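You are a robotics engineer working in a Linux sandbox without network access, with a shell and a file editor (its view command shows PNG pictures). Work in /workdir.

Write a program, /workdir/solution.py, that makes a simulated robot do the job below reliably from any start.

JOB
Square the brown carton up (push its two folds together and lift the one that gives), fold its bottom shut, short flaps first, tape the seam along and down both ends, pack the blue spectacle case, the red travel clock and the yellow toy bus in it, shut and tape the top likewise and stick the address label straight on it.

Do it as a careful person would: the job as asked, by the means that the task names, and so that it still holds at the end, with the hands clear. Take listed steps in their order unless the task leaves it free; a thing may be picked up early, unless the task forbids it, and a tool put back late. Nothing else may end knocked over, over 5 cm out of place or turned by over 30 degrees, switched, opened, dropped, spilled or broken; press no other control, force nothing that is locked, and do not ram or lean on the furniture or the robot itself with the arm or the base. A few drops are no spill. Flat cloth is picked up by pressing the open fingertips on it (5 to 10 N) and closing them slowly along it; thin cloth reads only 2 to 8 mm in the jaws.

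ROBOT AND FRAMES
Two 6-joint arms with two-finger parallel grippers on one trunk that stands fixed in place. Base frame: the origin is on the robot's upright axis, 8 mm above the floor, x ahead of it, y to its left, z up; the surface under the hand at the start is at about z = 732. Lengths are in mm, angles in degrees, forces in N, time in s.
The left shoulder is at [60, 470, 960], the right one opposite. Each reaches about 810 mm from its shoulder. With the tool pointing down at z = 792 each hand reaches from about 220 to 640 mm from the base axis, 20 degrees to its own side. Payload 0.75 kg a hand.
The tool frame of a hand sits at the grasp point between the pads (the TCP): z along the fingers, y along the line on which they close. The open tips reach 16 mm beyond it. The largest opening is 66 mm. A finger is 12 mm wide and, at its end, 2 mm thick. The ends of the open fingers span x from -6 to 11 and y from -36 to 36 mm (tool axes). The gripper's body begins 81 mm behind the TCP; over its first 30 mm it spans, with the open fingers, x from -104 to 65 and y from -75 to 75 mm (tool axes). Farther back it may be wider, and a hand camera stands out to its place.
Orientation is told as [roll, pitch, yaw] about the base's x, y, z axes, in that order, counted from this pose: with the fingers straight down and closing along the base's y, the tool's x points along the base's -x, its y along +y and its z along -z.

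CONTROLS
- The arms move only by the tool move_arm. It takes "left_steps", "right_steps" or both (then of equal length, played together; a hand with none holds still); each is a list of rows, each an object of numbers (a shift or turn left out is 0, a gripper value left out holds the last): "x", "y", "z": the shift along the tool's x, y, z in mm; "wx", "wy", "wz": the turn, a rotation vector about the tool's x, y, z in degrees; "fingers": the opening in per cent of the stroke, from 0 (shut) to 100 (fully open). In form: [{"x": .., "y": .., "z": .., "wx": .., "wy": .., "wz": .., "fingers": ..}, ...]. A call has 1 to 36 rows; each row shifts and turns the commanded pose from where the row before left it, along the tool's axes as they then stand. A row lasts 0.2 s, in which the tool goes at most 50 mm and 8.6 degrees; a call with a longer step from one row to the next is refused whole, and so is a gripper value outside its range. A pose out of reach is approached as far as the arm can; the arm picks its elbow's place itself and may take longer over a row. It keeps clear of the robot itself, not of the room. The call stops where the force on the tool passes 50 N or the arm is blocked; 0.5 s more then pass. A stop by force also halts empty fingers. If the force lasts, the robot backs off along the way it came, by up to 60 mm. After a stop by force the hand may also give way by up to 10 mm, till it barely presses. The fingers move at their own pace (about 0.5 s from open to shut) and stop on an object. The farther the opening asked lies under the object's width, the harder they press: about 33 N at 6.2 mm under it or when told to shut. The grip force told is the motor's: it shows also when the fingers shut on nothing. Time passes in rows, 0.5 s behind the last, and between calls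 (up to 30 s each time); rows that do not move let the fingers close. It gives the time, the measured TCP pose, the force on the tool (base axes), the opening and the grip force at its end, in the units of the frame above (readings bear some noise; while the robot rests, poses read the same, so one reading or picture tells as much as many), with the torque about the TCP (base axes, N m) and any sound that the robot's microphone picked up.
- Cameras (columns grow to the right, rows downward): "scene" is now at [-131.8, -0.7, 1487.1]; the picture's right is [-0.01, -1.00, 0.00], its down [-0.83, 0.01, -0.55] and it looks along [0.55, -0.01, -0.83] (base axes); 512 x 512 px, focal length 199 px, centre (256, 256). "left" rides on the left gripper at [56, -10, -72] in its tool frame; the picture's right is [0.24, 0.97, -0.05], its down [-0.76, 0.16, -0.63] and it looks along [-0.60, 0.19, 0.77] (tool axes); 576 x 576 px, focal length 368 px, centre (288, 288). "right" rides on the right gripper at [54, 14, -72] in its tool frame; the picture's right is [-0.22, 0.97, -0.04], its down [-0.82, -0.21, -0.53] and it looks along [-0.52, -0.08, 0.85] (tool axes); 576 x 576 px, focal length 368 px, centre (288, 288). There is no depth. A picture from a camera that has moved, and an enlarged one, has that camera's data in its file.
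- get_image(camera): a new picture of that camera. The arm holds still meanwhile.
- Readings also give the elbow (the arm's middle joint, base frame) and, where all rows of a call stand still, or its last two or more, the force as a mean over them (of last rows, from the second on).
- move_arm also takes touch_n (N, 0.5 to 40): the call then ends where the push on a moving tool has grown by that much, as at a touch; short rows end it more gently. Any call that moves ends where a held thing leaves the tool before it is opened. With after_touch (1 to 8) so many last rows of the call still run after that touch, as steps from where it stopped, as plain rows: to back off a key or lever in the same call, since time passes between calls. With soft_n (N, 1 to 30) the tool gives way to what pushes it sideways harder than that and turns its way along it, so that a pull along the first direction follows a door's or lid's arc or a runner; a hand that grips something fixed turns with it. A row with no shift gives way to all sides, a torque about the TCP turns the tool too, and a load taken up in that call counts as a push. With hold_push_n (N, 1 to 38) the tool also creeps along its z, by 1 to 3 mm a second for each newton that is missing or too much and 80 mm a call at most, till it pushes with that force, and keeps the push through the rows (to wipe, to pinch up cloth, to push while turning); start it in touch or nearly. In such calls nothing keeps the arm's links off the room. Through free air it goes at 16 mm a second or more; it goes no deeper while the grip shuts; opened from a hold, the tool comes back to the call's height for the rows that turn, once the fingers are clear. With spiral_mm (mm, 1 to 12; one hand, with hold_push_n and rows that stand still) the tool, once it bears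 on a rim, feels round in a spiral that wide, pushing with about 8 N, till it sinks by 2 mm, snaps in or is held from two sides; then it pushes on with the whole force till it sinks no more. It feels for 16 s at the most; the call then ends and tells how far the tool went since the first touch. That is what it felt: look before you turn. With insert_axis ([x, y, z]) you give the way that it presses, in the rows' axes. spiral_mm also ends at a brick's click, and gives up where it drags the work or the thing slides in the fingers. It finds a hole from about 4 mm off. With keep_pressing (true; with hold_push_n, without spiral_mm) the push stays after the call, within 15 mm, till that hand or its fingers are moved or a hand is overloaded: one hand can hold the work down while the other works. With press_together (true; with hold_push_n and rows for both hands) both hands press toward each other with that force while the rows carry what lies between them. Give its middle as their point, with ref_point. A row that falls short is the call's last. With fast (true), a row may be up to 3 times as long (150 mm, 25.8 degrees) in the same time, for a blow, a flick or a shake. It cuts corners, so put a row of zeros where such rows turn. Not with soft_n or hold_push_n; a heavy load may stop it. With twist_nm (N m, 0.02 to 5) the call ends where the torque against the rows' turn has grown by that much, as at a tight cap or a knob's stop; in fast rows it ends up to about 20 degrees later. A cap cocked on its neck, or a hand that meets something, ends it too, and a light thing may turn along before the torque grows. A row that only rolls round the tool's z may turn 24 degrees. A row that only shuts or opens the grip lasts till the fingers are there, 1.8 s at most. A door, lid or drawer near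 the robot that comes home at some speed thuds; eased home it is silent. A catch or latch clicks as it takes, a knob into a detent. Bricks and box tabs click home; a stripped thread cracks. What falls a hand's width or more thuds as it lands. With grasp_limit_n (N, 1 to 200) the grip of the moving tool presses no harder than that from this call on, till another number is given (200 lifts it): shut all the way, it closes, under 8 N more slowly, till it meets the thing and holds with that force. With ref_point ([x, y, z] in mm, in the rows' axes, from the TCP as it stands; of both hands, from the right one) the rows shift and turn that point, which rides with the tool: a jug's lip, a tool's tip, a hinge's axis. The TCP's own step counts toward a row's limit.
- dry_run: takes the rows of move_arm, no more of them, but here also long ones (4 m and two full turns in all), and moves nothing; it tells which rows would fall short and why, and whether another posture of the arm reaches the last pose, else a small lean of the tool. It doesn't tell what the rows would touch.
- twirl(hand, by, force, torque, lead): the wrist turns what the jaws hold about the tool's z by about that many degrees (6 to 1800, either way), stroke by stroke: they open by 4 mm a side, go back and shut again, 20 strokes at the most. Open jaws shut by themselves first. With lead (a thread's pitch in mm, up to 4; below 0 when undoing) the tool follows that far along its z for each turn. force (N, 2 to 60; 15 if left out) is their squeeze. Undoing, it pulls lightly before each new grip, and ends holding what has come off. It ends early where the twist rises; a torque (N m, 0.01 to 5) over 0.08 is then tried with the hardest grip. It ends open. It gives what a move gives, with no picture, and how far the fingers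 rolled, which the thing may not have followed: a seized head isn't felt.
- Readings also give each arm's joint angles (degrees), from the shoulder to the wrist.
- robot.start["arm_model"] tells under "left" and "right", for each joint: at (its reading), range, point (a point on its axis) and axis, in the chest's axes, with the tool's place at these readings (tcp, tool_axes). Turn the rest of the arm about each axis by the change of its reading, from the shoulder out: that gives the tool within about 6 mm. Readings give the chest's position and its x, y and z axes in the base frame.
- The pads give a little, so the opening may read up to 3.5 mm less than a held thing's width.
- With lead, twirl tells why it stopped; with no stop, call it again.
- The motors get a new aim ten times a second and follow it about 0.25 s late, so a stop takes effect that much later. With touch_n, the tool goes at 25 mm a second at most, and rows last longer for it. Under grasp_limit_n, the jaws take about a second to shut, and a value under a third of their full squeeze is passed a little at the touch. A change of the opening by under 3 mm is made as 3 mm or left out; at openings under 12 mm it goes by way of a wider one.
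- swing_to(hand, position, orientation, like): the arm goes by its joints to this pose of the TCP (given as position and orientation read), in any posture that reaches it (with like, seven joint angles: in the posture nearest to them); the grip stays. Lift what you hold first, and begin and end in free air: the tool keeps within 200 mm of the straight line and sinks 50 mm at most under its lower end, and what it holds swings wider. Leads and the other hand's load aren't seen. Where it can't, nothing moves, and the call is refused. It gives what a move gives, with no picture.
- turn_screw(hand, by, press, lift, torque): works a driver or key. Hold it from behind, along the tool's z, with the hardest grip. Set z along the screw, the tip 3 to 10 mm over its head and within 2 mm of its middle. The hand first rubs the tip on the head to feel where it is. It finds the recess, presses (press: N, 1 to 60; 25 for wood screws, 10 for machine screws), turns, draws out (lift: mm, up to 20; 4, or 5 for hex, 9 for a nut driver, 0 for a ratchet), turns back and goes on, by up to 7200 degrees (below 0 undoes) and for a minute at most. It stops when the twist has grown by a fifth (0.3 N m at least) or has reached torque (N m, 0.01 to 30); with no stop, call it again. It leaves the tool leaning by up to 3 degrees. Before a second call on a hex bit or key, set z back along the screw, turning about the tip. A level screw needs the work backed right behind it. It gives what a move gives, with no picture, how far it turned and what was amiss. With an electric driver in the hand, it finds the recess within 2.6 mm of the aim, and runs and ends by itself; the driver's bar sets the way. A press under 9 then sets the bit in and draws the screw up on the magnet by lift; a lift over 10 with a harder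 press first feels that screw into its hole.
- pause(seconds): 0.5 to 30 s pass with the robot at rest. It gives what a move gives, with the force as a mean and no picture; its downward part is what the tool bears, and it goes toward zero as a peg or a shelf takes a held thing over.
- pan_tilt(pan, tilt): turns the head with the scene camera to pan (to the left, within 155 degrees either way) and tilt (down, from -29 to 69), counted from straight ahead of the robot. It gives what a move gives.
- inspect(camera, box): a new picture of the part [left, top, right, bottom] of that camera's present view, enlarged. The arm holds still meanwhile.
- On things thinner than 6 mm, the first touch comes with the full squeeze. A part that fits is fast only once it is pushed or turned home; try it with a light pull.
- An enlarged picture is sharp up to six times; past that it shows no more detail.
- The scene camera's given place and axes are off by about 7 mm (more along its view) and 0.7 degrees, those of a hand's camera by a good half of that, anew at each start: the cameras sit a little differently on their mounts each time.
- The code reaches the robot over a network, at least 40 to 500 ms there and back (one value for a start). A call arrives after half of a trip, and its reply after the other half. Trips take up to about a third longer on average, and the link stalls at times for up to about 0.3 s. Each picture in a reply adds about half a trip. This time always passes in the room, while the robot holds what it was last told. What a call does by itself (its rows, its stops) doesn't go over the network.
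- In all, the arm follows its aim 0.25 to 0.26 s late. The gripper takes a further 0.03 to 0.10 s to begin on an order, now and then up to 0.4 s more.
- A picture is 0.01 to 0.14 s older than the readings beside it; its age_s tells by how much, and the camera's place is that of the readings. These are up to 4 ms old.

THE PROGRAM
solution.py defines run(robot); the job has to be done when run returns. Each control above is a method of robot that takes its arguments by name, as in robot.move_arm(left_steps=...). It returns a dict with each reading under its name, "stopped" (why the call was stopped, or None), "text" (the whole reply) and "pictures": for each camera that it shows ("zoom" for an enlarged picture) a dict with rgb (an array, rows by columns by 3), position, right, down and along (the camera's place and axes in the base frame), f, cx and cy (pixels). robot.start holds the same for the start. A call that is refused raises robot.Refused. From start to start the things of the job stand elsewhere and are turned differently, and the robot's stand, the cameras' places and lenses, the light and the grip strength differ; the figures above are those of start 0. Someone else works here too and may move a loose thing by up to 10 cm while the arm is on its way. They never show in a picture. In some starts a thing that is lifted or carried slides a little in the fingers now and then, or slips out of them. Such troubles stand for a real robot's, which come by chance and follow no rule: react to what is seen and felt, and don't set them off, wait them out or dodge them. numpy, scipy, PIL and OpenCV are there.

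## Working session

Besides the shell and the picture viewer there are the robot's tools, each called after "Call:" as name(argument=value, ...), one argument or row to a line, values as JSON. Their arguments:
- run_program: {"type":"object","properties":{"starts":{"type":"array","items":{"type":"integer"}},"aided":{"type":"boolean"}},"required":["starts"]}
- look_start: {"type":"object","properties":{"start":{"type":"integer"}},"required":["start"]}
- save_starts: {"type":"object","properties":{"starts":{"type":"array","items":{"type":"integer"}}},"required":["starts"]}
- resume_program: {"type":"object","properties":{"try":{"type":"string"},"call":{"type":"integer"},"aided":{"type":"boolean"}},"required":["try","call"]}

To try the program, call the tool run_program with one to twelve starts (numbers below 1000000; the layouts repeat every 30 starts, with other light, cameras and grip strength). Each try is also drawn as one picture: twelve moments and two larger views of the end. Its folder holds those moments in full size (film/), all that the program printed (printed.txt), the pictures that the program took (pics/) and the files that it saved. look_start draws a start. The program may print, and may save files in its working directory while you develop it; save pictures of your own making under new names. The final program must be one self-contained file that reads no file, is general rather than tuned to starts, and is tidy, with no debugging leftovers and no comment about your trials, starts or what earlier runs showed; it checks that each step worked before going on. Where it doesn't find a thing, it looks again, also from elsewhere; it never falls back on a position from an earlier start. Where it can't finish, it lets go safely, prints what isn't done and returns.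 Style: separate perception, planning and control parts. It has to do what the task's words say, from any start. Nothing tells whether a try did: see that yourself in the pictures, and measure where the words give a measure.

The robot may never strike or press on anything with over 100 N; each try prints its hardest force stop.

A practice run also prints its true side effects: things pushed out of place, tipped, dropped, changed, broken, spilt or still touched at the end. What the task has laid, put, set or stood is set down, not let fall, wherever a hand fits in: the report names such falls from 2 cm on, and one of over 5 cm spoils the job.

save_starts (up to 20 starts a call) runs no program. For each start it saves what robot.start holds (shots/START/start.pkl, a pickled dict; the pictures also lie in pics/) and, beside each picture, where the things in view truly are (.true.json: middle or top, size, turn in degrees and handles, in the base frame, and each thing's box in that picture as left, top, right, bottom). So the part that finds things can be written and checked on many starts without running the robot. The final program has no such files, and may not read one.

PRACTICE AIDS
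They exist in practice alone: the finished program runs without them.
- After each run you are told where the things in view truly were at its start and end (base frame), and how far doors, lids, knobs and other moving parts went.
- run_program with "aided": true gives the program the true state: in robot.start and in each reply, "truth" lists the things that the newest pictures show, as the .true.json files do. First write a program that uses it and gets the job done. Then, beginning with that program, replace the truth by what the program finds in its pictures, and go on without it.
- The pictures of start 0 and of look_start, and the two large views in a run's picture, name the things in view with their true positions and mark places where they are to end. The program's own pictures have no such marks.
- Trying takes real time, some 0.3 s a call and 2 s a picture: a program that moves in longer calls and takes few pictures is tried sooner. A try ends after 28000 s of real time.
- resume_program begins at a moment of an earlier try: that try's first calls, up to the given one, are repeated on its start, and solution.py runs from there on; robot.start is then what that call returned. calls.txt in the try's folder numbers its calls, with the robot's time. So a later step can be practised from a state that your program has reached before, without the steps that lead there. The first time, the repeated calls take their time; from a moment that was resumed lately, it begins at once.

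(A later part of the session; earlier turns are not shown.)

```bash
cd /workdir; cat src/m_control.py; cat build.py
```

```text
# ======================================================================================
# Control
# ======================================================================================

class Arm(Kinematics):
    """What is known of one arm: its readings, where it is meant to be, and the command that holds it there."""

    def __init__(self, side, calibration, reply):
        super().__init__(side)
        self.calibration, self.load = calibration, NO_LOAD
        self.read(reply)
        self.forget_command()
        self.opening = self.width

    def read(self, reply):
        turn = Rotation.from_euler('xyz', reply[self.side + '_orientation'], degrees=True).as_matrix()
        reading = Pose(vec(*reply[self.side + '_position']), turn @ TOOL_DOWN)
        self.q_read = self.inverse(reading, np.delete(reply[self.side + '_joint angles'], 2))
        self.width = reply[self.side + '_gripper_width']
        self.force = vec(*reply[self.side + '_force'])

    def forget_command(self):
        """After a stop the command is only roughly known, till the next swing sets it anew."""
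        self.command, self.sure = self.forward(self.q_read), False
        self.q_aim, self.moving, self.push = self.q_read, np.zeros(6), NO_PUSH

    @property
    def zeros(self):
        return self.calibration.joints(self.side)

    @property
    def q(self):
        return self.q_read + self.zeros

    @property
    def pose(self):
        return self.forward(self.q)

    @property
    def tip(self):
        return self.pose.at(TIP)

    @property
    def aim(self):
        return self.forward(self.q_aim + self.zeros)

    @property
    def shortfall(self):
        """The way from the fingertips to where they are meant to be."""
        return self.aim.at(TIP) - self.tip

    def solids(self):
        return hand_solids(self.pose, self.width) + [link.corners() for link in self.links(self.q)]

    def boxes(self):
        return hand_boxes(self.pose) + self.links(self.q) + self.load.placed(self.pose)

    def command_for(self, pose, push, moving):
        q = self.inverse(pose, self.q_aim) - self.zeros
        return self.forward(q + self.lead(q, moving, push, self.load))

    def next_row(self, pose, width, push):
        q = self.inverse(pose, self.q_aim) - self.zeros
        self.moving = np.clip(self.moving + (q - self.q_aim) / 0.15, -1, 1)
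        command = self.command_for(pose, push, self.moving)
        step = self.command.inverse() @ command
        shift, turn = step.p, to_rotvec(step.R)
        shift, turn = shift / max(1.0, norm(shift) / 49), turn / max(1.0, norm(turn) / 8.4)
        self.command, self.q_aim, self.push = self.command @ Pose(shift, from_rotvec(turn)), q, push
        row = dict(zip(('x', 'y', 'z', 'wx', 'wy', 'wz'), np.round((*shift, *turn), 4).tolist()))
        if width is not None:
            self.opening, row['fingers'] = width, float(np.clip(100 * width / WIDEST, 0, 100))
        return row


class Rig:
    """The robot's controls, with the sag and the friction of the soft joints allowed for."""

    def __init__(self, robot):
        self.robot = robot
        self.calibration = Calibration()
        self.arms = {side: Arm(side, self.calibration, robot.start) for side in SIDES}
        self.wide_view = None
        self.heard = []

    def _take(self, reply):
        for arm in self.arms.values():
            arm.read(reply)
        self.heard += re.findall(r'\w+', ' '.join(re.findall(r'heard: (.*)', reply['text'])))
        return reply

    def _rows(self, goals, step, turn):
        """Rows that take the hands through their goals side by side."""
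        rows = {side: [] for side in goals}
        for index in range(max(map(len, goals.values()))):
            legs, count = [], 1
            for side, own in goals.items():
                arm, goal = self.arms[side], own[min(index, len(own) - 1)]
                end = goal._replace(pose=goal.pose or arm.aim)
                legs.append((arm, Goal(arm.aim, arm.opening, arm.push), end))
                distance, angle = arm.command.gap(arm.command_for(end.pose, end.push, arm.moving))
                count = max(count, int(np.ceil(max(distance / step, angle / turn))))
            for share in np.arange(1, count + 1) / count:
                for arm, start, end in legs:
                    rows[arm.side].append(arm.next_row(*start.toward(end, share)))
        return rows

    def move(self, step=36.0, turn=7.0, rest=0, **orders):
        """Lead one hand or both (left=..., right=...) through poses or goals; False if that was stopped.

        Other orders are passed on to the robot."""
        goals = {side: as_goals(orders.pop(side)) for side in SIDES if side in orders}
        rows = {side: own + [{'x': 0.0}] * rest for side, own in self._rows(goals, step, turn).items()}
        for first in range(0, len(next(iter(rows.values()))), 36):
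            part = {side + '_steps': own[first:first + 36] for side, own in rows.items()}
            reply = self._take(self.robot.move_arm(**part, **orders))
            if reply['stopped']:
                for side in SIDES if 'measured one' in reply['stopped'] else goals:
                    self.arms[side].forget_command()
                return False
            for side in goals:
                self.arms[side].sure &= side + ' hand out of reach' not in reply['text'] and 'hold_push_n' not in orders
        return True

    def grip(self, **widths):
        """Set the jaws of one hand or both, with the arms at rest."""
        return self.move(rest=2, **{side: Goal(None, width, self.arms[side].push) for side, width in widths.items()})

    def swing(self, side, pose):
        """Go to a pose in free air by the robot's own means, which also sets the command anew."""
        arm = self.arms[side]
        q = arm.inverse(pose) - arm.zeros
        moving = np.clip(q - arm.q_read, -1, 1)
        command = arm.forward(q + arm.lead(q, moving, NO_PUSH, arm.load))
        orientation = Rotation.from_matrix(command.R @ TOOL_DOWN).as_euler('xyz', degrees=True)
        try:
            reply = self._take(self.robot.swing_to(hand=side, position=command.p.tolist(),
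                                                   orientation=orientation.tolist(), like=np.insert(q, 2, 0).tolist()))
        except self.robot.Refused:
            return False
        arm.forget_command()
        if not reply['stopped']:
            arm.command, arm.sure, arm.q_aim, arm.moving = command, True, q, moving
        return arm.sure

    def turn_head(self, pan, tilt):
        self._take(self.robot.pan_tilt(pan=pan, tilt=tilt))
        self._take(self.robot.pause(seconds=0.5))
        self.wide_view = Picture.from_reply(self.robot.get_image(camera='scene')['pictures']['scene'])

    def raw_view(self, point, reach):
        """An enlarged picture of what lies within some mm of a point, with the camera as it is told."""
        size = self.wide_view.rgb.shape[0]
        half = int(np.clip(reach * self.wide_view.scale(point), 30, size / 2))
        left, top = np.clip(self.wide_view.project(point).astype(int) - half, 0, size - 2 * half).tolist()
        reply = self.robot.inspect(camera='scene', box=[left, top, left + 2 * half, top + 2 * half])
        return Picture.from_reply(reply['pictures']['zoom'])

    def view(self, point, reach):
        """The same with the calibrated camera, and the mask of what the robot itself hides."""
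        picture = self.raw_view(point, reach).corrected(self.calibration.camera)
        solids = [solid for arm in self.arms.values() for solid in arm.solids()]
        picture.hidden = picture.cover(solids + TRUNK_SOLIDS, 1 + 4 * picture.scale(point))
        return picture

    def hand_view(self, side):
        """A picture from a hand's camera, likewise."""
        arm, picture = self.arms[side], Picture.from_reply(self.robot.get_image(camera=side)['pictures'][side])
        picture.camera = arm.pose @ arm.forward(arm.q_read).inverse() @ picture.camera
        picture.hidden = picture.cover(hand_solids(arm.pose, arm.width)[:2] + TRUNK_SOLIDS, 15)
        return picture


"""build.py final | build.py step,step,... [RUN CHECKPOINT] [extra.py]"""
import sys,glob,zlib,base64,re
a=sys.argv[1:]; extra=''.join(open(x).read() for x in a if x.endswith('.py')); a=[x for x in a if not x.endswith('.py')]
s=''.join(open(f).read() for f in sorted(glob.glob('/workdir/src/[a-y]_*.py')))
if a[0]!='final':
    st=[]
    for g,cp in zip(a[1::2],a[2::2]):
        for d in sorted(glob.glob(f'/workdir/runs/{g}')):
            st.append(base64.b64encode(zlib.compress(open(f'{d}/cp_{cp}.pkl','rb').read())).decode())
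            print(d,re.findall(f'== {cp} done (#\\d+)',open(d+'/log.txt').read()))
    s+=open('/workdir/src/z_dev.py').read()+extra+f'\nSTATE={st!r}\n'
    if ':' in a[0]:
        lo,hi=a[0].split(':'); s+=f'_N=[n for n,_ in Job.STEPS]\nDEV_STEPS=_N[_N.index({lo!r}) if {lo!r} else 0:_N.index({hi!r})+1 if {hi!r} else None]\n'
    else: s+=f'DEV_STEPS={a[0].split(",")!r}\n'
open('/workdir/solution.py','w').write(s.rstrip()+'\n'); compile(s,'solution.py','exec')
```

```bash
cd /workdir; grep -n "def plan_side_hold" -A8 tmp/src_ctx13a/j_plan_flaps.py; grep -rn "twist_off" --include=*.py . 2>/dev/null | head; cat src/z_dev.py; cat dev/sub.py
```

```text
171:def plan_side_hold(carton, boxes):
172-    """The left hand steadies the carton from beside the seam, clear of the gun."""
173-    spot, push = carton.rim.at((-20, 50, BOARD)), carton.base.R @ (-2, -1.5, -18)
174-    return Room('left', boxes, 0).choose(pressing(spot, tool_axes(carton.base.yaw - turn, lean, -90), 0, push, 30)
175-                                         for turn, lean in around((60, 75), (42, 50)))
176-
177-
178-GUN_WEIGHT, CARTON_WEIGHT, ITEM_WEIGHT = 4.7, 1.0, 0.8
179-GUN_LEANS = (38, 35)    # of the fingers on the handle, for the wrist to follow the whole seam
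./tmp/e.py:11:between('r_','    def twist_off','    def press_roller','')
./tmp/e.py:12:sub('r_','self.twist_off()',"self.shift({'left': 30 * UP}, step=10)")
./runs/123_start15/solution.py:3212:    def twist_off(self):
./runs/123_start15/solution.py:3276:        self.twist_off()
./runs/125_start5/solution.py:3216:    def twist_off(self):
./runs/125_start5/solution.py:3284:        self.twist_off()
./runs/124_start15/solution.py:3212:    def twist_off(self):
./runs/124_start15/solution.py:3276:        self.twist_off()
./runs/122_start15/solution.py:3212:    def twist_off(self):
./runs/122_start15/solution.py:3276:        self.twist_off()


# ------------------------------------------------------------------ development harness
import pickle, json, base64, time, sys, zlib
from PIL import Image
LOG=open('log.txt','w',buffering=1)
def f1(v): return np.round(np.asarray(v, float), 1).tolist()
def f0(v): return np.round(np.asarray(v, float)).astype(int).tolist()
_print=print
def log(*a): _print(*a,file=LOG)
def print(*a): log('PRINT',*a); _print(*a)
def plain(o):
    return pickle.dumps(o)
class Spy:
    def __init__(s,robot,n=0):
        s.r=robot; s.n=n; s.start=robot.start; s.Refused=robot.Refused; s.T={}; s.t=robot.start.get('clock',0); s.fresh={}
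    def __getattr__(s,name):
        def call(**k):
            try: r=getattr(s.r,name)(**k)
            except s.Refused as e:
                s.n+=1; log(f'#{s.n} REFUSED',name,e); raise
            s.n+=1; s.t=r.get('clock',s.t)
            t=r.get('truth') or []
            if r.get('pictures'):
                s.fresh={x['name']:x for x in (t['things'] if isinstance(t,dict) else t)}; s.T.update(s.fresh)
            extra=[l for l in r['text'].split('\n') if 'reach' in l or 'heard' in l]
            if r['stopped'] or extra: log(f'#{s.n} !!',name,(r['stopped'] or '')[:150],[e[:170] for e in extra])
            return r
        return call
def short(n): return ''.join(w[0] for w in n.split()[2:])
def truth_line(T):
    c=T.get('brown carton',{})
    return ' '.join(f"{short(n)}={t['now']:.0f}" for n,t in sorted(T.items()) if 'now' in t and abs(t['now'])>1.5)+f" {c.get('centre','')} {c.get('yaw','')} {c.get('tilt','')}"
def save_pic(rig,p,tag):
    name=f'p{rig.robot.n:03d}_{tag}'
    Image.fromarray(p.rgb).save(name+'.png')
    pickle.dump(dict(cam=tuple(p.camera),f=p.focal,c=p.centre,hidden=np.packbits(p.hidden) if getattr(p,'hidden',None) is not None else None,truth=rig.robot.fresh,table=rig.calibration.table,errors=rig.calibration.errors,
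        arms={h:(a.q_read,a.width) for h,a in rig.arms.items()}),open(name+'.pkl','wb'))
_raw,_view,_move=Rig.raw_view,Rig.view,Rig.move
def _raw2(s,*a):
    p=_raw(s,*a)
    if sys._getframe(1).f_code.co_name!='view': save_pic(s,p,'raw')
    return p
def _view2(s,*a):
    dump(JOB,s.robot.n)
    p=_view(s,*a); f=sys._getframe(1); tag=f.f_code.co_name.strip('<>_'); save_pic(s,p,tag); log(f'#{s.robot.n} t={s.robot.t:.0f} view {tag}<{f.f_back.f_code.co_name}',truth_line(s.robot.fresh)); return p
def _move2(s,*a,**k):
    ok=_move(s,*a,**k); f=sys._getframe(1)
    if f.f_code.co_name in ('grip','shift'): f=f.f_back
    if f.f_code.co_name!='travel' or max(norm(x.shortfall) for h,x in s.arms.items() if h in k)>8:
        log(f'#{s.robot.n} {f.f_code.co_name}',*[f"{h[0].upper()} {f0(x.tip)} sf{f0(x.shortfall)} F{f0(x.force)} w{x.width:.0f}".replace(', ',',') for h,x in s.arms.items() if h in k])
    return ok
_hv=Rig.hand_view
def _hv2(s,side):
    dump(JOB,s.robot.n); p=_hv(s,side); save_pic(s,p,'hand'); log(f'#{s.robot.n} hand view'); return p
Rig.hand_view=_hv2
_view2.__name__='view'
Rig.raw_view,Rig.view,Rig.move=_raw2,_view2,_move2

class _P(pickle.Pickler):
    def persistent_id(s,o):
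        if isinstance(o,Spy): return 'robot'
        if isinstance(o,Kind) or (isinstance(o,type) and globals().get(o.__name__) is o): return next(k for k,v in globals().items() if v is o)
class _U(pickle.Unpickler):
    def persistent_load(s,k): return s.spy if k=='robot' else globals()[k]
def dump(job,name):
    job.rig.wide_view.rgb=job.rig.wide_view.rgb[:,:1]*0
    with open(f'cp_{name}.pkl','wb') as f: _P(f).dump((job.rig.robot.n,job.__dict__))
def checkpoint(job,name):
    dump(job,name)
    log(f'== {name} done #{job.rig.robot.n} t={job.rig.robot.t:.0f}')
_look=Scene.look_at_carton; _quality=Edges.quality
def _quality2(s,l):
    r=_quality(s,l); s.last=r; Edges.last=r; return r
def _look2(s,*a,**k):
    c=_look(s,*a,**k); pickle.dump([[tuple(x.base),*x[1:]] for x in (a[0],c or a[0])]+[{n:v for n,v in k.items() if n!='shapes'}],open(f'p{s.view.__self__.robot.n:03d}.fit','wb'))
    log('  carton q=%.2f len=%.0f'%Edges.last,*((f0(c.panels()[0].corners().mean(0)),'yaw %.1f corner %.1f'%(c.base.yaw,c.corner),f0(c.flaps)) if c else ('NONE',))); return c
Scene.look_at_carton=_look2; Edges.quality=_quality2
def run(robot):
    import io, traceback
    global JOB
    spy=Spy(robot); job=JOB=Job(spy)
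    if STATE:
        loaded=[]
        for st in STATE:
            u=_U(io.BytesIO(zlib.decompress(base64.b64decode(st)))); u.spy=spy; loaded.append(u.load())
        spy.n,d=min(loaded,key=lambda x:sum(np.abs(x[1]['arms'][h].q_read-job.arms[h].q_read).sum()+np.abs(x[1]['arms'][h].force-job.arms[h].force).sum()*.01 for h in SIDES)); job.__dict__.update(d); log('resumed at',spy.n)
        for a in job.arms.values(): a.__dict__.setdefault('opening',a.width)
        job.scene.__dict__.setdefault('gun_droops',False)
    for name in DEV_STEPS:
        try: (getattr(job,name) if hasattr(job,name) else lambda: globals()[name](job))()
        except Exception as e:
            log(traceback.format_exc()); print('FAILED',name,f'#{spy.n}',repr(e)[:150]); break
        checkpoint(job,name)
def PEEP(job):
    job.rig.view(job.scene.carton.middle+60*UP,230)
def peeping(*names):
    m=Rig.move
    def move(s,*a,**k):
        ok=_move(s,*a,**k); f=sys._getframe(1)
        if f.f_code.co_name!='travel': log(f'#{s.robot.n} {f.f_code.co_name}',*[f"{h[0].upper()} {f0(x.tip)} sf{f0(x.shortfall)} F{f0(x.force)} w{x.width:.0f}".replace(', ',',') for h,x in s.arms.items() if h in k])
        if f.f_code.co_name in names: PEEP(JOB)
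        return ok
    Rig.move=move
def sub(f,a,b,n=1):
    import glob
    f=glob.glob('/workdir/src/'+f+'*')[0]; s=open(f).read(); assert s.count(a)>=1 and (n==0 or s.count(a)==n),(f,s.count(a),a); open(f,'w').write(s.replace(a,b))
def between(f,a,b,new):
    import glob
    f=glob.glob('/workdir/src/'+f+'*')[0]; s=open(f).read(); i=s.index(a); j=s.index(b,i+1) if b else len(s); open(f,'w').write(s[:i]+new+s[j:])
```

```bash
cd /workdir; cat src/h_plan.py; cat src/p_job.py
```

```text
# ======================================================================================
# Planning: room for an arm
# ======================================================================================

def around(*ranges):
    """All combinations of some values, each range given with its best value first; the best come first."""
    ranks = grid(*[np.arange(len(values)) for values in ranges])
    order = np.argsort(((ranks / np.maximum(ranks.max(0), 2)) ** 2).sum(1), kind='stable')
    return [tuple(values[k] for values, k in zip(ranges, rank)) for rank in ranks[order]]


def either_way(reach, step):
    return sorted(steps(reach, step), key=abs)


class Choice(namedtuple('Choice', 'option slack')):
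    """An option with its slack: 1 or more is ample, at 0 or less it will not do and the choice is false."""

    def __bool__(self):
        return bool(self.slack > 0)

    @property
    def needed(self):
        """The option, where the job cannot go on without one."""
        if not self:
            raise Cramped('there is no room for the hands')
        return self.option


def best_of(options, slack):
    """The first option with ample slack. The more fair ones have been seen, the less will do."""
    best, fair = Choice(None, 0.0), 0
    for option in options:
        choice = Choice(option, slack(option))
        best = max(best, choice, key=lambda each: each.slack)
        if best.slack * (1 + fair / 4) >= 1:
            break
        fair += bool(choice)
    return best


def least(slacks):
    """Make one slack of those that a generator yields, ending at the first that will not do."""
    def slack(option):
        lowest = 1.0
        for value in slacks(option):
            lowest = min(lowest, float(value))
            if lowest <= 0:
                break
        return lowest
    return slack


class Room:
    """What one arm, with its hand and its load, has to keep clear of."""

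    def __init__(self, side, boxes, width=WIDEST, load=NO_LOAD):
        self.arm, self.blocks = Kinematics(side), Blocks(boxes)
        self.hand = np.vstack([hand_points(round(width))] + [edge_points(box.corners(), 35) for box in load.boxes])

    def gaps(self, q):
        tool, joints, _ = self.arm.chain(q)
        ends = link_box(joints[2], joints[3], 32).corners()
        forearm = np.linspace(ends[::2], ends[1::2], 8).reshape(-1, 3)
        return self.blocks.gaps(np.vstack([tool.at(self.hand), forearm]))

    def slack(self, way, gap=12.0):
        """1 or more where a way is well within reach and clear by the gap, 0 or less where it is not at all."""
        angles = [self.arm.inverse(goal.pose) for goal in as_goals(way)]
        slack = min(map(self.arm.margin, angles)) / 12
        if slack <= 0 or np.abs(np.diff(angles, axis=0)).max(initial=0) > 170:
            return 0.0
        return min(slack, min(self.gaps(q).min() for q in angles) / gap)

    def choose(self, options, gap=12.0):
        """The best of some ways."""
        return best_of(options, lambda way: self.slack(way, gap))

    def _raised(self, q, shift):
        raised = self.arm.inverse(self.arm.forward(q).shifted(shift), q)
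        raised[2] = max(raised[2], CRANK + 20)
        return raised if self.arm.margin(raised) > 0 and np.abs(raised - q).max() < 60 else vec(*raised[:3], *q[3:])

    def _detours(self, start, goal):
        yield []
        for lift in (50, 100, 170, 250):
            first, last = self._raised(start, lift * UP), self._raised(goal, lift * UP)
            yield from ([last], [first], [first, last])
        chance = np.random.default_rng(0)
        for _ in range(150):
            first, middle, last = (self._raised(q, chance.uniform((-spread, -spread, 0), (spread, spread, 2 * spread)))
                                   for q, spread in ((start, 60), ((start + goal) / 2, 170), (goal, 60)))
            yield [first, middle, last]

    def _spaced(self, corners):
        path = []
        for a, b in zip(corners, corners[1:]):
            poses = [self.arm.forward(q) for q in np.linspace(a, b, 5)]
            rows = max(np.max(np.divide(p.gap(n), (32, 6.4))) for p, n in zip(poses, poses[1:])) * 4
            path += list(np.linspace(a, b, int(max(rows, np.abs(b - a).max() / 12)) + 2)[1:])
        return path

    def route(self, start, pose):
        """Poses that lead from some joint angles to a pose, giving all things a berth."""
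        goal = self.arm.inverse(pose)
        ends = [(self.arm.forward(q).p, self.gaps(q)) for q in (start, goal)]

        def is_clear(q, slope, berth):
            here = self.arm.forward(q).p
            needed = np.min([gaps - 5 + slope * norm(here - end) for end, gaps in ends], 0)
            return (self.gaps(q) >= np.minimum(needed, berth)).all()

        for care in ((0.25, 30), (0, 30), (0, 14), (0, 3)):
            for detour in self._detours(start, goal):
                path = self._spaced([start, *detour, goal])
                if all(is_clear(q, *care) for q in path):
                    return [self.arm.forward(q) for q in path]
        raise Trouble(f'there is no free way for the {self.arm.side} hand')


def raised(side, pose, height):
    """A pose with the fingertips straight above another's, and the hand leaning as far as its reach asks."""
    arm, tip = Kinematics(side), pose.at(TIP) + height * UP
    outward = rot_z(heading(tip - arm.shoulder))
    poses = [tip_pose(tip, outward @ rot_y(-lean) @ outward.T @ pose.R) for lean in range(0, 25, 3)]
    return best_of(poses, lambda each: arm.margin(arm.inverse(each)) / 6).option or poses[0]


def choose_ways(ways, boxes, width=WIDEST):
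    """For each hand the best of the ways that ways(side) yields."""
    chosen, slack = {}, 1.0
    for side in SIDES:
        choice = Room(side, boxes, width).choose(ways(side))
        if not choice:
            return choice
        chosen[side], slack = choice.option, min(slack, choice.slack)
    return Choice(chosen, slack)


class Squaring(GunHandling):
    """Opening the flat carton into a square tube."""

    undercut = 2.5      # how far under the right fold's crease the fingertips' edges take it

    def find_lying_carton(self):
        """Find the carton, however far it is open."""
        carton = self.find_carton(self.scene.carton, shear=90)
        return self.find_carton(carton._replace(corner=FLAT), shear=0) if FLAT < carton.corner < 7 else carton

    def slide_flat_carton(self, place):
        """With both hands. Where the left cannot reach, the right draws the carton along by its left end, or shifts it."""
        carton, boxes = self.scene.carton, self.scene.boxes()
        spots = {side: [dragged_at(each, side) for each in (carton, place)] for side in SIDES}
        plans, other_hand = {}, []
        for side in SIDES:
            plans[side] = plan_drag(side, *spots[side], boxes + other_hand)
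            other_hand = [box for pose in plans[side].option or [] for box in hand_boxes(pose)]
        if plans['left'].slack < 0.5 or not plans['right']:
            by_end = Pose.gap(*spots['left'])[0] > 0.5 * Pose.gap(*spots['right'])[0]
            plans = {'right': by_end and plan_drag('right', *spots['left'], boxes)
                     or plan_drag('right', *spots['right'], boxes)}
        if not plans['right']:
            raise Trouble('the flat carton is out of reach')
        self.drag({side: plan.option for side, plan in plans.items()})
        self.scene.carton = place

    def make_room(self):
        """Bring the flat carton to where both hands can open it, with what is in the way put aside."""
        for _ in range(14):
            carton = self.find_lying_carton()
            plan = plan_flat_place(self.scene)
            if plan.slack < 0.4 and not self.gun_is_out:
                better = plan_flat_place(self.scene.imagined(without=GUN))
                if better.slack > 1.5 * plan.slack:
                    self.lay_gun_aside(better.option[0].base.at((LENGTH + WIDTH) * EX))
                    continue
            place, in_the_way = plan.needed
            log('room', round(plan.slack, 2), f0([*(dragged_at(place).p - dragged_at(carton).p)[:2], place.base.yaw - carton.base.yaw]), *[k.name.split()[1] for k in in_the_way])
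            if in_the_way:
                self.put_aside(in_the_way[0])
            elif place is not carton:
                self.slide_flat_carton(place)
            else:
                return carton
        return self.find_lying_carton()

    def press_folds(self, grips, carton, corners, force, down=0.0, step=10):
        """Lead the folds through some shapes of the carton while pushing them together.

        Till the carton is half open, the left fingertips also bear on the table."""
        goals = {side: [] for side in grips}
        for corner in corners:
            shape = carton._replace(corner=max(corner, carton.corner))
            push = force * shape.tube.R @ unit(LENGTH * EX + WIDTH * shape.across)
            pushes = {'left': push * (1, 1, 0) - 8 * UP * (corner < HALF_OPEN), 'right': -push - down * UP}
            for side, grip in grips.items():
                goals[side].append(Goal(grip.pose(shape), None, pushes[side]))
        if not self.rig.move(step=step, rest=1, **goals):
            raise Mishap('the hands were stopped at the folds')

    def take_folds(self, grips, carton):
        """Feel for the table beside both folds, and slide the carton up against the left fingertips."""
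        poses = {side: grip.pose(carton, 6, -6) for side, grip in grips.items()}
        self.rig.move(step=6, rest=1, **{side: [pose, Goal(pose, None, -4 * UP)] for side, pose in poses.items()})
        edges = {side: grip.edge(self.arms[side].pose) for side, grip in grips.items()}
        rises = {side: max(edges[side][2] - grip.edge(poses[side])[2], -3) for side, grip in grips.items()}
        if max(rises.values()) > 5:
            raise Mishap('a finger came down on the carton')
        left = grips['left']._replace(rise=rises['left'])
        right = grips['right']._replace(rise=rises['right'] - self.undercut if carton.corner < 7 else 0)
        slid = carton._replace(base=carton.base @ upright(carton.base.local(edges['left'])[0], 0, 0, 0))
        height = right.pose(slid).p[2]
        for _ in range(3):
            self.rig.move(step=3, right=[right.pose(carton, 6), right.pose(slid, -2)])
            error = self.arms['right'].pose.p[2] - height
            log('height', round(error, 1))
            if abs(error) < 1:
                break
            right = right._replace(rise=right.rise - error)
        grips = {'left': left, 'right': right}
        self.press_folds(grips, slid, [FLAT], 8, step=4)
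        return grips, slid

    def open_folds(self, grips, carton):
        """Push the folds together and lift the right one, harder and harder till it gives."""
        opened = carton._replace(corner=max(carton.corner, 42))
        for force in (13, 17, 21):
            self.press_folds(grips, carton, [13], force, step=6)
            self.press_folds(grips, carton, [opened.corner], 9)
            span = norm(np.subtract(*(grip.edge(self.arms[side].pose) for side, grip in grips.items())))
            excess = span - norm(LENGTH * EX + WIDTH * opened.across)
            log('span', force, round(excess, 1))
            if abs(excess) < 14:
                return
            if excess < 0:
                break
        else:
            self.press_folds(grips, carton, [FLAT], 5)
        self.undercut = np.clip(self.undercut - 1.3 * np.sign(excess), 0, 5)
        ways = {side: self.arms[side].pose.shifted(-SIDES[side] * 6 * carton.base.R[:, 0]) for side in SIDES}
        self.rig.move(step=10, **{side: [pose.shifted(3 * UP), pose.shifted(60 * UP)] for side, pose in ways.items()})
        raise Mishap('the folds do not give' if excess > 0 else 'a fold has slipped off the fingertips')

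    def overbend(self, grips, carton):
        """Carry the right fold on, far past square, since the creases spring back."""
        right = {'right': grips['right']}
        backed = {'left': BACKSTOP, **right}
        self.press_folds({'left': BACKSTOP._replace(lean=grips['left'].lean), **right}, carton, [HALF_OPEN], 7)
        carton = plan_bending_place(self.scene, carton, grips['right'], self.scene.boxes()).option or carton
        self.scene.carton = carton._replace(corner=80.0)
        self.press_folds(backed, carton, (HALF_OPEN, 75, PAST_SQUARE), 7, down=2)
        self.press_folds(backed, carton, [PAST_SQUARE], 5, down=14)
        self.rig.move(left=[BACKSTOP.pose(carton, *away) for away in ((5, 20), (20, 100), (110, 140))])
        self.press_folds(right, carton, (105, 120, OVERBENT), 4, down=12)
        self.rig.move(step=10, right=[grips['right'].pose(carton._replace(corner=corner), 0, up)
                                      for corner, up in ((125, 0), (110, 0), (95, 3), (85, 10), (85, 70))])

    @persistent
    def square_up(self):
        planned = self.make_room()
        grips = plan_opening(planned, self.scene.boxes()).needed
        self.travel_both({side: Goal(grip.pose(planned, 12, 35), FOLD_WIDTHS[side]) for side, grip in grips.items()})
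        carton = self.find_carton(planned, shear=0)
        self.check_unmoved(carton.base, planned.base)
        grips, carton = self.take_folds(grips, carton)
        self.open_folds(grips, carton)
        self.overbend(grips, carton)
        if self.find_lying_carton().corner < 70:
            raise Mishap('the carton does not stay square')
```

```bash
cd /workdir; sed -n 3212,3226p runs/125_start5/solution.py; sed -n 3280,3286p runs/125_start5/solution.py; cat src/i_plan_steps.py
```

```text
            if abs(self.arms['left'].shortfall[2]) < 6:
                return
        raise Mishap('the long flaps do not lie flat')

    def twist_off(self):
        """Turn the left fingertips to and fro as they leave the board, which may cling to them."""
        pose = self.arms['left'].aim
        self.rig.move(step=10, left=[tip_pose(pose.at(TIP) + height * UP, pose.R @ rot_z(roll))
                                     for height, roll in ((3, 0), (7, 35), (11, -35), (30, 0))])

    def press_roller(self, tracks, effort):
        """Roll along some tracks; correct the gun's seat by where the carton is felt, and tell by how much."""
        arm, carton = self.arms['right'], self.scene.carton
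        rolled = self.rig.move(step=6, turn=3, right=[track.goal(carton, self.gun_seat, effort) for track in tracks])
        self.check_hold('right')
        self.hold_down(plan_side_hold)
        self.roll_along(ON_AND_DOWN)
        self.cut_tape()
        self.rig.move(step=16, right=[track.goal(carton, self.gun_seat) for track in BACK_OVER])
        self.twist_off()
        self.half_taped = False

# ======================================================================================
# Planning: where the hands go in each step
# ======================================================================================

PARKED = {'left': tip_pose((250, 440, 1030), tool_axes(0, 10)),
          'right': tip_pose((270, -530, 1110), tool_axes(-15, 30))}
# Fingertips (x, y, z, facing, lean, roll) of the left and the right hand as they are shown to the camera.
SHOWN = [((400, 120, 880, 120, 20, 120), (360, -180, 880, 90, 20, 130)),
         ((330, 90, 880, 180, 20, 170), (320, -370, 880, 90, 20, 140)),
         ((300, -80, 880, -90, 40, -130), (300, -480, 880, 60, 40, 130)),
         ((250, 50, 1000, -150, 60, -170), (320, -200, 1000, 120, 20, 150)),
         ((390, 140, 880, -120, 40, -150), (250, -80, 1000, 90, 60, 140)),
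         ((240, 190, 1000, -90, 20, -130), (350, -90, 880, 90, 40, 130)),
         ((300, 250, 880, -90, 40, -140), (260, -130, 1000, -120, 20, -120)),
         ((300, -60, 880, -90, 40, -130), (310, -510, 880, -120, 0, -70))]


def choose_place(scene, options, slacks):
    """The first good place for the carton, and the items that have to be put aside for it.

    slacks(place, boxes) yields what has to hold. The first option is where the carton is, for which less will do."""
    def best(places, but):
        slack = least(functools.partial(slacks, boxes=scene.boxes(but)))
        return best_of(places, lambda place: slack(place) / (0.35 if place is options[0] else 0.8))

    free = best(options, ITEMS)
    if not free:
        return free
    as_it_is = best(options, ())
    if as_it_is.slack < min(free.slack, 0.8):
        in_the_way = [thing for thing in scene.lying(ITEMS)
                      if best([free.option], set(ITEMS) - {thing.kind}).slack < min(free.slack, 1)]
        later = scene.imagined(as_it_is.option)
        if not as_it_is or all(plan_aside(scene, thing) or not plan_item_grasp(later, thing) for thing in in_the_way):
            return free._replace(option=(free.option, [thing.kind for thing in in_the_way]))
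    return as_it_is._replace(option=(as_it_is.option, []))


def from_above(pose):
    return [pose.shifted(65 * UP), pose.shifted(30 * UP), pose]


def plan_touch(scene, side, near):
    """A pose with the shut fingers on a free spot of the table."""
    places = scene.places(near, 200, 25)
    places = places[scene.edge_distance(places) > 50]
    room = Room(side, scene.boxes() + [scene.carton.box], 0)
    return room.choose(([tip_pose(place, tool_axes(-45 * SIDES[side], 5))]
                        for place in sorted(places, key=lambda place: norm(place[:2] - near))), 35)


def plan_peek(scene, side, spot):
    """A pose from which a hand's camera sees a spot on the table that is hidden from the head's."""
    room = Room(side, scene.boxes() + [scene.carton.box, scene.top(-60)])
    axes = (tool_axes(-SIDES[side] * facing, lean) for facing, lean in around((105, 135, 75, 45), (-10, 5, -25)))
    return room.choose(([Pose(spot - each @ IN_SIGHT, each)] for each in axes), 30)


class FoldGrip(namedtuple('FoldGrip', 'side lean roll rise', defaults=[0.0])):
    """The upper edges of the fingertips, set into one of the lying carton's two folds or a little higher."""

    def edge(self, tool):
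        return tool.at((8.2 if self.roll else -1.7, 0, TIP[2]))

    def pose(self, carton, back=0.0, up=0.0):
        """The tool's pose at the fold, or back and up from it; never lower than with the fingertips on the table."""
        sign = SIDES[self.side]
        spot = carton.tube.at(-sign * (LENGTH * EX + WIDTH * carton.across) / 2) + carton.base.R @ (-sign * back, 0, up)
        spot[2] = max(spot[2], carton.base.p[2] + 10 * sin(self.lean)) + self.rise
        straightened = np.interp(carton.corner, (HALF_OPEN, PAST_SQUARE), (0, 17 * (sign < 0)))
        axes = tool_axes(carton.base.yaw + 90 - 90 * sign, self.lean - straightened, self.roll)
        return Pose(spot - self.edge(Pose(np.zeros(3), axes)), axes)


FOLD_GRIPS = {'left': [FoldGrip('left', lean, 0) for lean in (27, 25, 30)],
              'right': [FoldGrip('right', 20, 180), FoldGrip('right', 28, 0), FoldGrip('right', 15, 180)]}
FOLD_WIDTHS = {'left': 14, 'right': 44}
BACKSTOP = FoldGrip('left', 40, 0, 6)
HALF_OPEN, PAST_SQUARE, OVERBENT = 60.0, 91.0, 135.0


def plan_opening(carton, boxes):
    """How each hand takes its fold of the lying carton."""
    shapes = [carton._replace(corner=corner) for corner in (carton.corner, 35, HALF_OPEN)]
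    grips, slack = {}, 1.0
    for side, options in FOLD_GRIPS.items():
        room = Room(side, boxes, FOLD_WIDTHS[side])
        choice = best_of(options, lambda grip: room.slack([grip.pose(carton, 10), *map(grip.pose, shapes)]))
        if not choice:
            return choice
        grips[side], slack = choice.option, min(slack, choice.slack)
    return Choice(grips, min(slack, Blocks([ROBOT_PLATE]).gaps(shapes[1].outline()).min() / 20 - 0.4))


@functools.lru_cache(maxsize=None)
def sites(table):
    """Places for the standing carton within reach of both hands, the best first."""
    near = around(either_way(75, 15), either_way(80, 20), either_way(15, 5))
    far = around(either_way(80, 20), (0, -110, 110, -140, 150, 190, 230), (0, -15, -30, -45))
    return [upright(395 + x, y - 90, table, yaw - 44) for x, y, yaw in near + far]


def plan_lift_by_flap(carton, site, boxes):
    """Poses in which the right hand nears the carton's upper or back flap, pinches it, lifts it and stands it on a site."""
    def way(turn, tilt, roll):
        def pinch(shape, tilt=0):
            hinge = shape.hinge(BACK)
            return tip_pose(hinge.at((0, -2 - tilt / 4, 26)), hinge.R @ rot_x(tilt) @ tool_axes(0, 0, roll) @ rot_y(turn))

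        grasp, down = pinch(carton, tilt), pinch(carton._replace(base=site, lying=False))
        return [grasp.shifted(carton.tube.R @ (0, 0, 60)), grasp, pinch(carton, min(tilt, 10)).shifted(lift * UP),
                down.shifted(36 * UP), down]

    tilts, lift = ((25, 35), 130) if carton.lying else ((0,), 36)
    return Room('right', boxes, 50).choose(way(*values) for values in around(either_way(45, 15), tilts, (0, 180)))


def plan_bending_place(scene, carton, right, boxes):
    """The carton moved to where there is room to bend it past square and to pick it up."""
    rooms = {side: Room(side, boxes, FOLD_WIDTHS[side]) for side in SIDES}
    site = upright(385, -125, scene.table, -42)

    def slacks(moved):
        shapes = [moved._replace(corner=corner) for corner in (HALF_OPEN, PAST_SQUARE, OVERBENT)]
        yield rooms['left'].slack([BACKSTOP.pose(moved)])
        yield scene.edge_distance(moved.middle) / 50 - 1.2
        yield rooms['left'].blocks.gaps(np.vstack([shape.outline() for shape in shapes])).min() / 12
        yield rooms['right'].slack([right.pose(shape) for shape in shapes])
        yield plan_lift_by_flap(shapes[1], site, boxes).slack

    return best_of((carton._replace(base=carton.base @ upright(x, y, 0, turn)) for x, y, turn in
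                    around((0, 30, 60, 90), either_way(25, 25), either_way(12, 12))), least(slacks))


def plan_flat_place(scene):
    """Where the flat carton can be opened, as near as may be to where it lies."""
    carton, start = scene.carton, dragged_at(scene.carton)
    points = start.local(carton.outline())

    def slacks(moved, boxes):
        blocks = Blocks(boxes)
        yield Kinematics('left').margin(Kinematics('left').inverse(FOLD_GRIPS['left'][-1].pose(moved))) / 12
        yield scene.edge_distance(moved.base.at([(0, 0, 0), (LENGTH + WIDTH, 0, 0)])).min() / 40 - 1.5
        needed = np.minimum(blocks.gaps(start.at(points)) - 3, 7)
        yield all((blocks.gaps(start.toward(dragged_at(moved), share).at(points)) >= needed - brushing).all()
                  for share, brushing in ((1, 0), (0.5, 10), (0.75, 10), (0.25, 10)))
        opening = plan_opening(moved, boxes)
        yield opening.slack - 0.1
        yield plan_bending_place(scene, moved, opening.option['right'], boxes).slack

    options = [carton._replace(base=upright(x, y, scene.table, yaw))
               for x, y, yaw in grid(range(300, 460, 20), range(-180, 130, 20), range(-110, -45, 5))]
    options.sort(key=lambda moved: np.dot(start.gap(dragged_at(moved)), (1, 3)))
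    return choose_place(scene, [carton] + options, slacks)


DRAG_PUSH = 10.0


def dragged_at(carton, side='right'):
    return carton.base @ upright(30 if side == 'left' else LENGTH - 15, 0, 10 if side == 'left' else 13, 0)


def plan_drag(side, start, end, boxes):
    """Poses for a hand that comes down on something, slides it from frame to frame under its fingertips and rises."""
    radial = heading((start.p + end.p) / 2 - Kinematics(side).shoulder)
    spots = [start.p + 30 * UP, *np.linspace(start.p, end.p, 4), end.p + 25 * UP]
    return Room(side, boxes, 0).choose([tip_pose(spot, tool_axes(radial - SIDES[side] * turn, lean, roll)) for spot in spots]
                                       for lean, turn, roll in around((20, 30, 10, 40, 50), (30, 0, -30), (0, 60, -60)))


def item_grasp(thing, lean, cant=0.0):
    """The tool's pose, in an item's frame, that takes it across its width."""
    axes = rot_x(cant) @ tool_axes(0, lean)
    height = max({CASE: 12.0, BUS: 20.0, CLOCK: 6.0}[thing.kind], 3 + 35 * abs(sin(cant)) + 5 * abs(sin(lean)))
    return tip_pose(height * UP + 9 * axes[:, 2] * (1, 1, 0), axes)


def room_for_item(scene, thing):
    return Room('left', scene.boxes(but=[thing.kind]) + [scene.carton.box, scene.top(12)])


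def is_under_label(scene, thing):
    return scene.overhang.distance(thing.outline() + 60 * UP).min() < 2


def plan_item_grasp(scene, thing):
    """Any grasp, in the item's frame, with which the left hand can pick it up."""
    if is_under_label(scene, thing):
        return Choice(None, 0.0)
    room = room_for_item(scene, thing)
    grasps = (thing.pose.inverse() @ alike.pose @ item_grasp(thing, *tilt)
              for tilt in around(either_way(40, 10), either_way(10, 10)) for alike in thing.turns())
    return best_of(grasps, lambda grasp: room.slack(from_above(thing.pose @ grasp), 6))


def resting_slacks(scene, thing, gap):
    """What has to hold for a thing to lie on the table, apart from the rest and in view."""
    blocks, points = Blocks(scene.boxes(but=[thing.key]) + [scene.carton.box]), thing.outline()
    yield scene.edge_distance(points).min() / 30 - 0.5
    yield blocks.gaps(points).min() / gap - 0.6
    yield blocks.hide(EYE, points).mean() < 0.2


def plan_aside(scene, thing, then=None):
    """A grasp for the left hand, and a place for the item that is away from the work and free, also in a later scene."""
    grasp = plan_item_grasp(scene, thing)
    if not grasp:
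        return grasp
    room, later = room_for_item(scene, thing), room_for_item(then or scene, thing)

    def slacks(moved):
        yield from resting_slacks(scene, moved, 25)
        yield room.slack(from_above(moved.pose @ grasp.option))
        yield max(later.slack(from_above(alike.pose @ item_grasp(thing, 25))) for alike in moved.turns())

    places = sorted(scene.places((380, 300), 200, 25), key=lambda place: norm(place[:2] - (360, 330)))
    moved = best_of((thing._replace(pose=upright(*place, thing.pose.yaw + turn))
                     for place in places for turn in either_way(75, 25)), least(slacks))
    return moved and Choice((grasp.option, moved.option.pose), min(grasp.slack, moved.slack))


def plan_pull(scene, thing, side='left', graspable=None):
    """Where a thing that cannot be picked up is to be slid, and a hand's poses for that."""
    boxes, part = scene.boxes(but=[thing.key]) + [scene.carton.box], thing.boxes()[0]
    blocks, points = Blocks(boxes), thing.outline()
    top = part.pose @ upright(*(part.low + part.high)[:2] / 2, part.high[2], 0)
    needed = np.minimum(blocks.gaps(points) - 2, 10)

    def slacks(shift):
        yield from resting_slacks(scene, thing._replace(pose=thing.pose.shifted(shift)), 15)
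        yield all((blocks.gaps(points + share * shift) >= needed).all() for share in (0.2, 0.4, 0.6, 0.8))
        yield plan_drag(side, top, top.shifted(shift), boxes).slack
        short = thing._replace(pose=thing.pose.shifted(shift - 12 * unit(shift)))
        yield graspable(short) if graspable else plan_item_grasp(scene, short).slack

    shift = best_of((rot_z(way) @ EX * far for far in (60, 100, 140, 190) for way in range(0, 360, 20)), least(slacks))
    return shift and shift._replace(option=(thing._replace(pose=thing.pose.shifted(shift.option)),
                                            plan_drag(side, top, top.shifted(shift.option), boxes).option))
```

```bash
cd /workdir; cat src/b_robot.py
```

```text
# ======================================================================================
# The robot's model
# ======================================================================================

SIDES = {'left': 1.0, 'right': -1.0}
OTHER = {'left': 'right', 'right': 'left'}
TOOL_DOWN = np.diag([-1.0, 1.0, -1.0])
UPPER_ARM, FOREARM, HAND, CRANK = 305.9, 300.0, 199.7, 11.31
TIP = vec(3.2, 0, 16)                               # the middle of the fingertips, in tool axes
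WIDEST = 66.0
IN_SIGHT = vec(-125, 10, 175)                       # a point amid the view of a hand's camera, in tool axes
JOINT_RANGE = np.array([[-175, 175], [-104, 70], [2, 166], [-175, 175], [-105, 126], [-175, 175]], float)
STIFFNESS = vec(90, 330, 160, 62, 90, 20)           # of the joints, N m per radian
SAG = vec(0, 0.135, 0.135, 0.8, 0.5, 0)             # degrees per N m of the arm's own weight
FRICTION = vec(0.28, 0, 0, 0.15, 0.13, 0.28)        # degrees by which a joint trails ...
LOAD_FRICTION = vec(0, 0.085, 0.11, 0, 0, 0)        # ... and the same per N m of weight
EYE = vec(-130, 0, 1490)                            # about where the head's camera is
ROBOT_PLATE = Box(upright(0, 0, 0, 0), vec(-300, -700, 800), vec(172, 700, 835))
ARM_BASES = [Box(upright(60, 470 * sign, 835, 45), vec(-88, -88, 0), vec(88, 88, 80)) for sign in SIDES.values()]
HAND_BLOCKS = [((-22, -75, -113), (15, 75, -81)),   # in tool axes: rail, motor, bracket, camera
               ((-46, -30, -185), (25, 30, -105)),
               ((-125, -26, -160), (-40, 26, -91)),
               ((15, -18, -95), (65, 18, -66))]


def tool_axes(facing, lean, roll=0.0):
    """Tool axes with the fingers leaning from straight down toward a compass direction.

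    With no roll the jaws close across that direction and the hand's bracket is on top."""
    return rot_z(facing) @ rot_y(-lean) @ TOOL_DOWN @ rot_z(roll)


def tip_pose(tip, axes):
    """The tool's pose that brings the middle of the fingertips to a point."""
    return Pose(np.asarray(tip, float) - axes @ TIP, axes)


def finger_hull(width, side, length):
    """The corners of one finger's last `length` mm, in tool axes."""
    corners = []
    for back in (0.0, length):
        for x in (-1.7 - 0.39 * back, 8.2 + 0.23 * back):
            for y in (0.1 * back, 1.7 + 0.41 * back):
                corners.append((x, side * (width / 2 + y), TIP[2] - back))
    return np.array(corners)


def hand_solids(tool, width):
    """The convex pieces of a hand, each as its corners."""
    pieces = [finger_hull(width, side, 62) for side in (1, -1)]
    pieces += [box_corners((-26, side * width / 2, -81), (22, side * (width / 2 + 27), -46)) for side in (1, -1)]
    return [tool.at(piece) for piece in pieces + [box_corners(*block) for block in HAND_BLOCKS]]


def hand_boxes(tool):
    fingers = ((-22, -55, -81), (20, 55, TIP[2]))
    return [Box(tool, vec(*low), vec(*high)) for low, high in HAND_BLOCKS + [fingers]]


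def edge_points(corners, spacing=22):
    """Points along the twelve edges of a solid whose corners are ordered as a box's."""
    points = [corners]
    for a, b in itertools.combinations(range(8), 2):
        if a ^ b in (1, 2, 4):
            points.append(np.linspace(corners[a], corners[b], int(norm(corners[b] - corners[a]) / spacing) + 2)[1:-1])
    return np.vstack(points)


TRUNK_SOLIDS = [edge_points(box.corners(), 30) for box in (ROBOT_PLATE, *ARM_BASES)]


@functools.lru_cache(maxsize=None)
def hand_points(width):
    """Points all over a hand, in tool axes."""
    return np.vstack([edge_points(piece) for piece in hand_solids(upright(0, 0, 0, 0), width)])


def link_box(start, end, radius):
    along = unit(end - start)
    axes = rot_z(heading(along)) @ rot_y(heading((along[2], norm(along[:2]))))
    return Box(Pose(start, axes), vec(-radius, -radius, -radius), vec(radius, radius, norm(end - start) + 0.6 * radius))


class Load(namedtuple('Load', 'boxes weight centre contact')):
    """What a hand carries, in tool axes, and the point with which it pushes on things."""

    @classmethod
    def held_by(cls, tool, boxes, weight, contact=None):
        boxes = [box._replace(pose=tool.inverse() @ box.pose) for box in boxes]
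        return cls(boxes, weight, boxes[0].corners().mean(0), TIP if contact is None else tool.local(contact))

    def placed(self, tool):
        return [box._replace(pose=tool @ box.pose) for box in self.boxes]


NO_LOAD = Load([], 0.0, TIP, TIP)
NO_PUSH = np.zeros(3)


class Goal(namedtuple('Goal', 'pose width push', defaults=(None, None, NO_PUSH))):
    """Where a hand is to go (None: it stays), its opening (None: as it is) and the force that it is to exert there."""

    def toward(self, other, share):
        width = None if other.width is None else self.width + share * (other.width - self.width)
        return Goal(self.pose.toward(other.pose, share), width, self.push + share * (other.push - self.push))


def as_goals(way):
    return [Goal(step) if isinstance(step, Pose) else step for step in (way if isinstance(way, list) else [way])]


class Kinematics:
    """One arm: waist, shoulder, elbow and a three-joint wrist."""

    def __init__(self, side):
        self.side = side
        self.sense = -SIDES[side]
        self.shoulder = vec(60, 470 * SIDES[side], 960)

    def chain(self, q):
        """The tool's pose, and for each joint a point on its axis and the axis."""
        s = self.sense
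        waist = rot_z(s * q[0])
        elbow = self.shoulder + waist @ rot_y(q[1] + CRANK)[:, 2] * UPPER_ARM
        forearm = waist @ rot_y(q[1] + q[2]) @ rot_z(s * q[3])
        wrist = elbow + forearm[:, 2] * FOREARM
        tool = forearm @ rot_y(q[4]) @ rot_z(s * q[5])
        points = np.array([self.shoulder, self.shoulder, elbow, wrist, wrist, wrist])
        axes = np.array([s * UP, waist[:, 1], waist[:, 1], s * forearm[:, 2], forearm[:, 1], s * tool[:, 2]])
        return Pose(wrist + tool[:, 2] * HAND, tool), points, axes

    def forward(self, q):
        return self.chain(q)[0]

    def links(self, q):
        """Boxes round the upper arm and the forearm."""
        joints = self.chain(q)[1]
        return [link_box(joints[0], joints[2], 55), link_box(joints[2], joints[3], 36)]

    def inverse(self, pose, near=None):
        """Joint angles for a pose; the elbow comes out straight where it is out of reach."""
        s = self.sense
        w = pose.p - pose.R[:, 2] * HAND - self.shoulder
        d = np.clip(norm(w), 30, UPPER_ARM + FOREARM - 1e-3)
        waist, lean = heading(w), heading((w[2], np.hypot(w[0], w[1])))
        upper = lean - np.degrees(np.arccos((UPPER_ARM ** 2 + d * d - FOREARM ** 2) / (2 * UPPER_ARM * d)))
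        fore = lean + np.degrees(np.arccos((FOREARM ** 2 + d * d - UPPER_ARM ** 2) / (2 * FOREARM * d)))
        m = (rot_z(waist) @ rot_y(fore)).T @ pose.R
        q = vec(s * waist, upper - CRANK, fore - upper + CRANK, s * heading(m[:2, 2]),
                np.degrees(np.arccos(np.clip(m[2, 2], -1, 1))), s * heading((-m[2, 0], m[2, 1])))
        flipped = vec(*q[:3], wrap(q[3] + 180), -q[4], wrap(q[5] + 180))
        if near is not None and np.abs(flipped - near).sum() < np.abs(q - near).sum():
            return flipped
        return q

    @staticmethod
    def margin(q):
        """The degrees left to a joint's end, a straight elbow or a straight wrist; the shoulder's count twice."""
        to_ends = (np.minimum(q - JOINT_RANGE[:, 0], JOINT_RANGE[:, 1] - q) * (1, 2, 1, 1, 1, 1)).min()
        return float(min(to_ends, q[2] - CRANK - 12, abs(q[4]) - 8))

    def lead(self, q, moving, push, load):
        """How far the command must lie beyond the angles q for the soft joints to get there.

        `moving` is each joint's sense of motion, `push` the force that the hand is to exert."""
        tool, points, axes = self.chain(q)

        def torque(point, force):
            return np.einsum('ij,ij->i', np.cross(point - points, force), axes) / 1000

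        own = (torque(points[2], 11.8 * UP) * vec(1, 1, 0, 0, 0, 0) + torque(points[3], 6.9 * UP)
               + torque(tool.at((-10, 0, 80 - HAND)), 7.8 * UP))
        added = torque(tool.at(load.centre), load.weight * UP) + torque(tool.at(load.contact), push)
        friction = (FRICTION + LOAD_FRICTION * np.abs(own + added)) * moving
        return SAG * own + friction + np.degrees(added / STIFFNESS)
```

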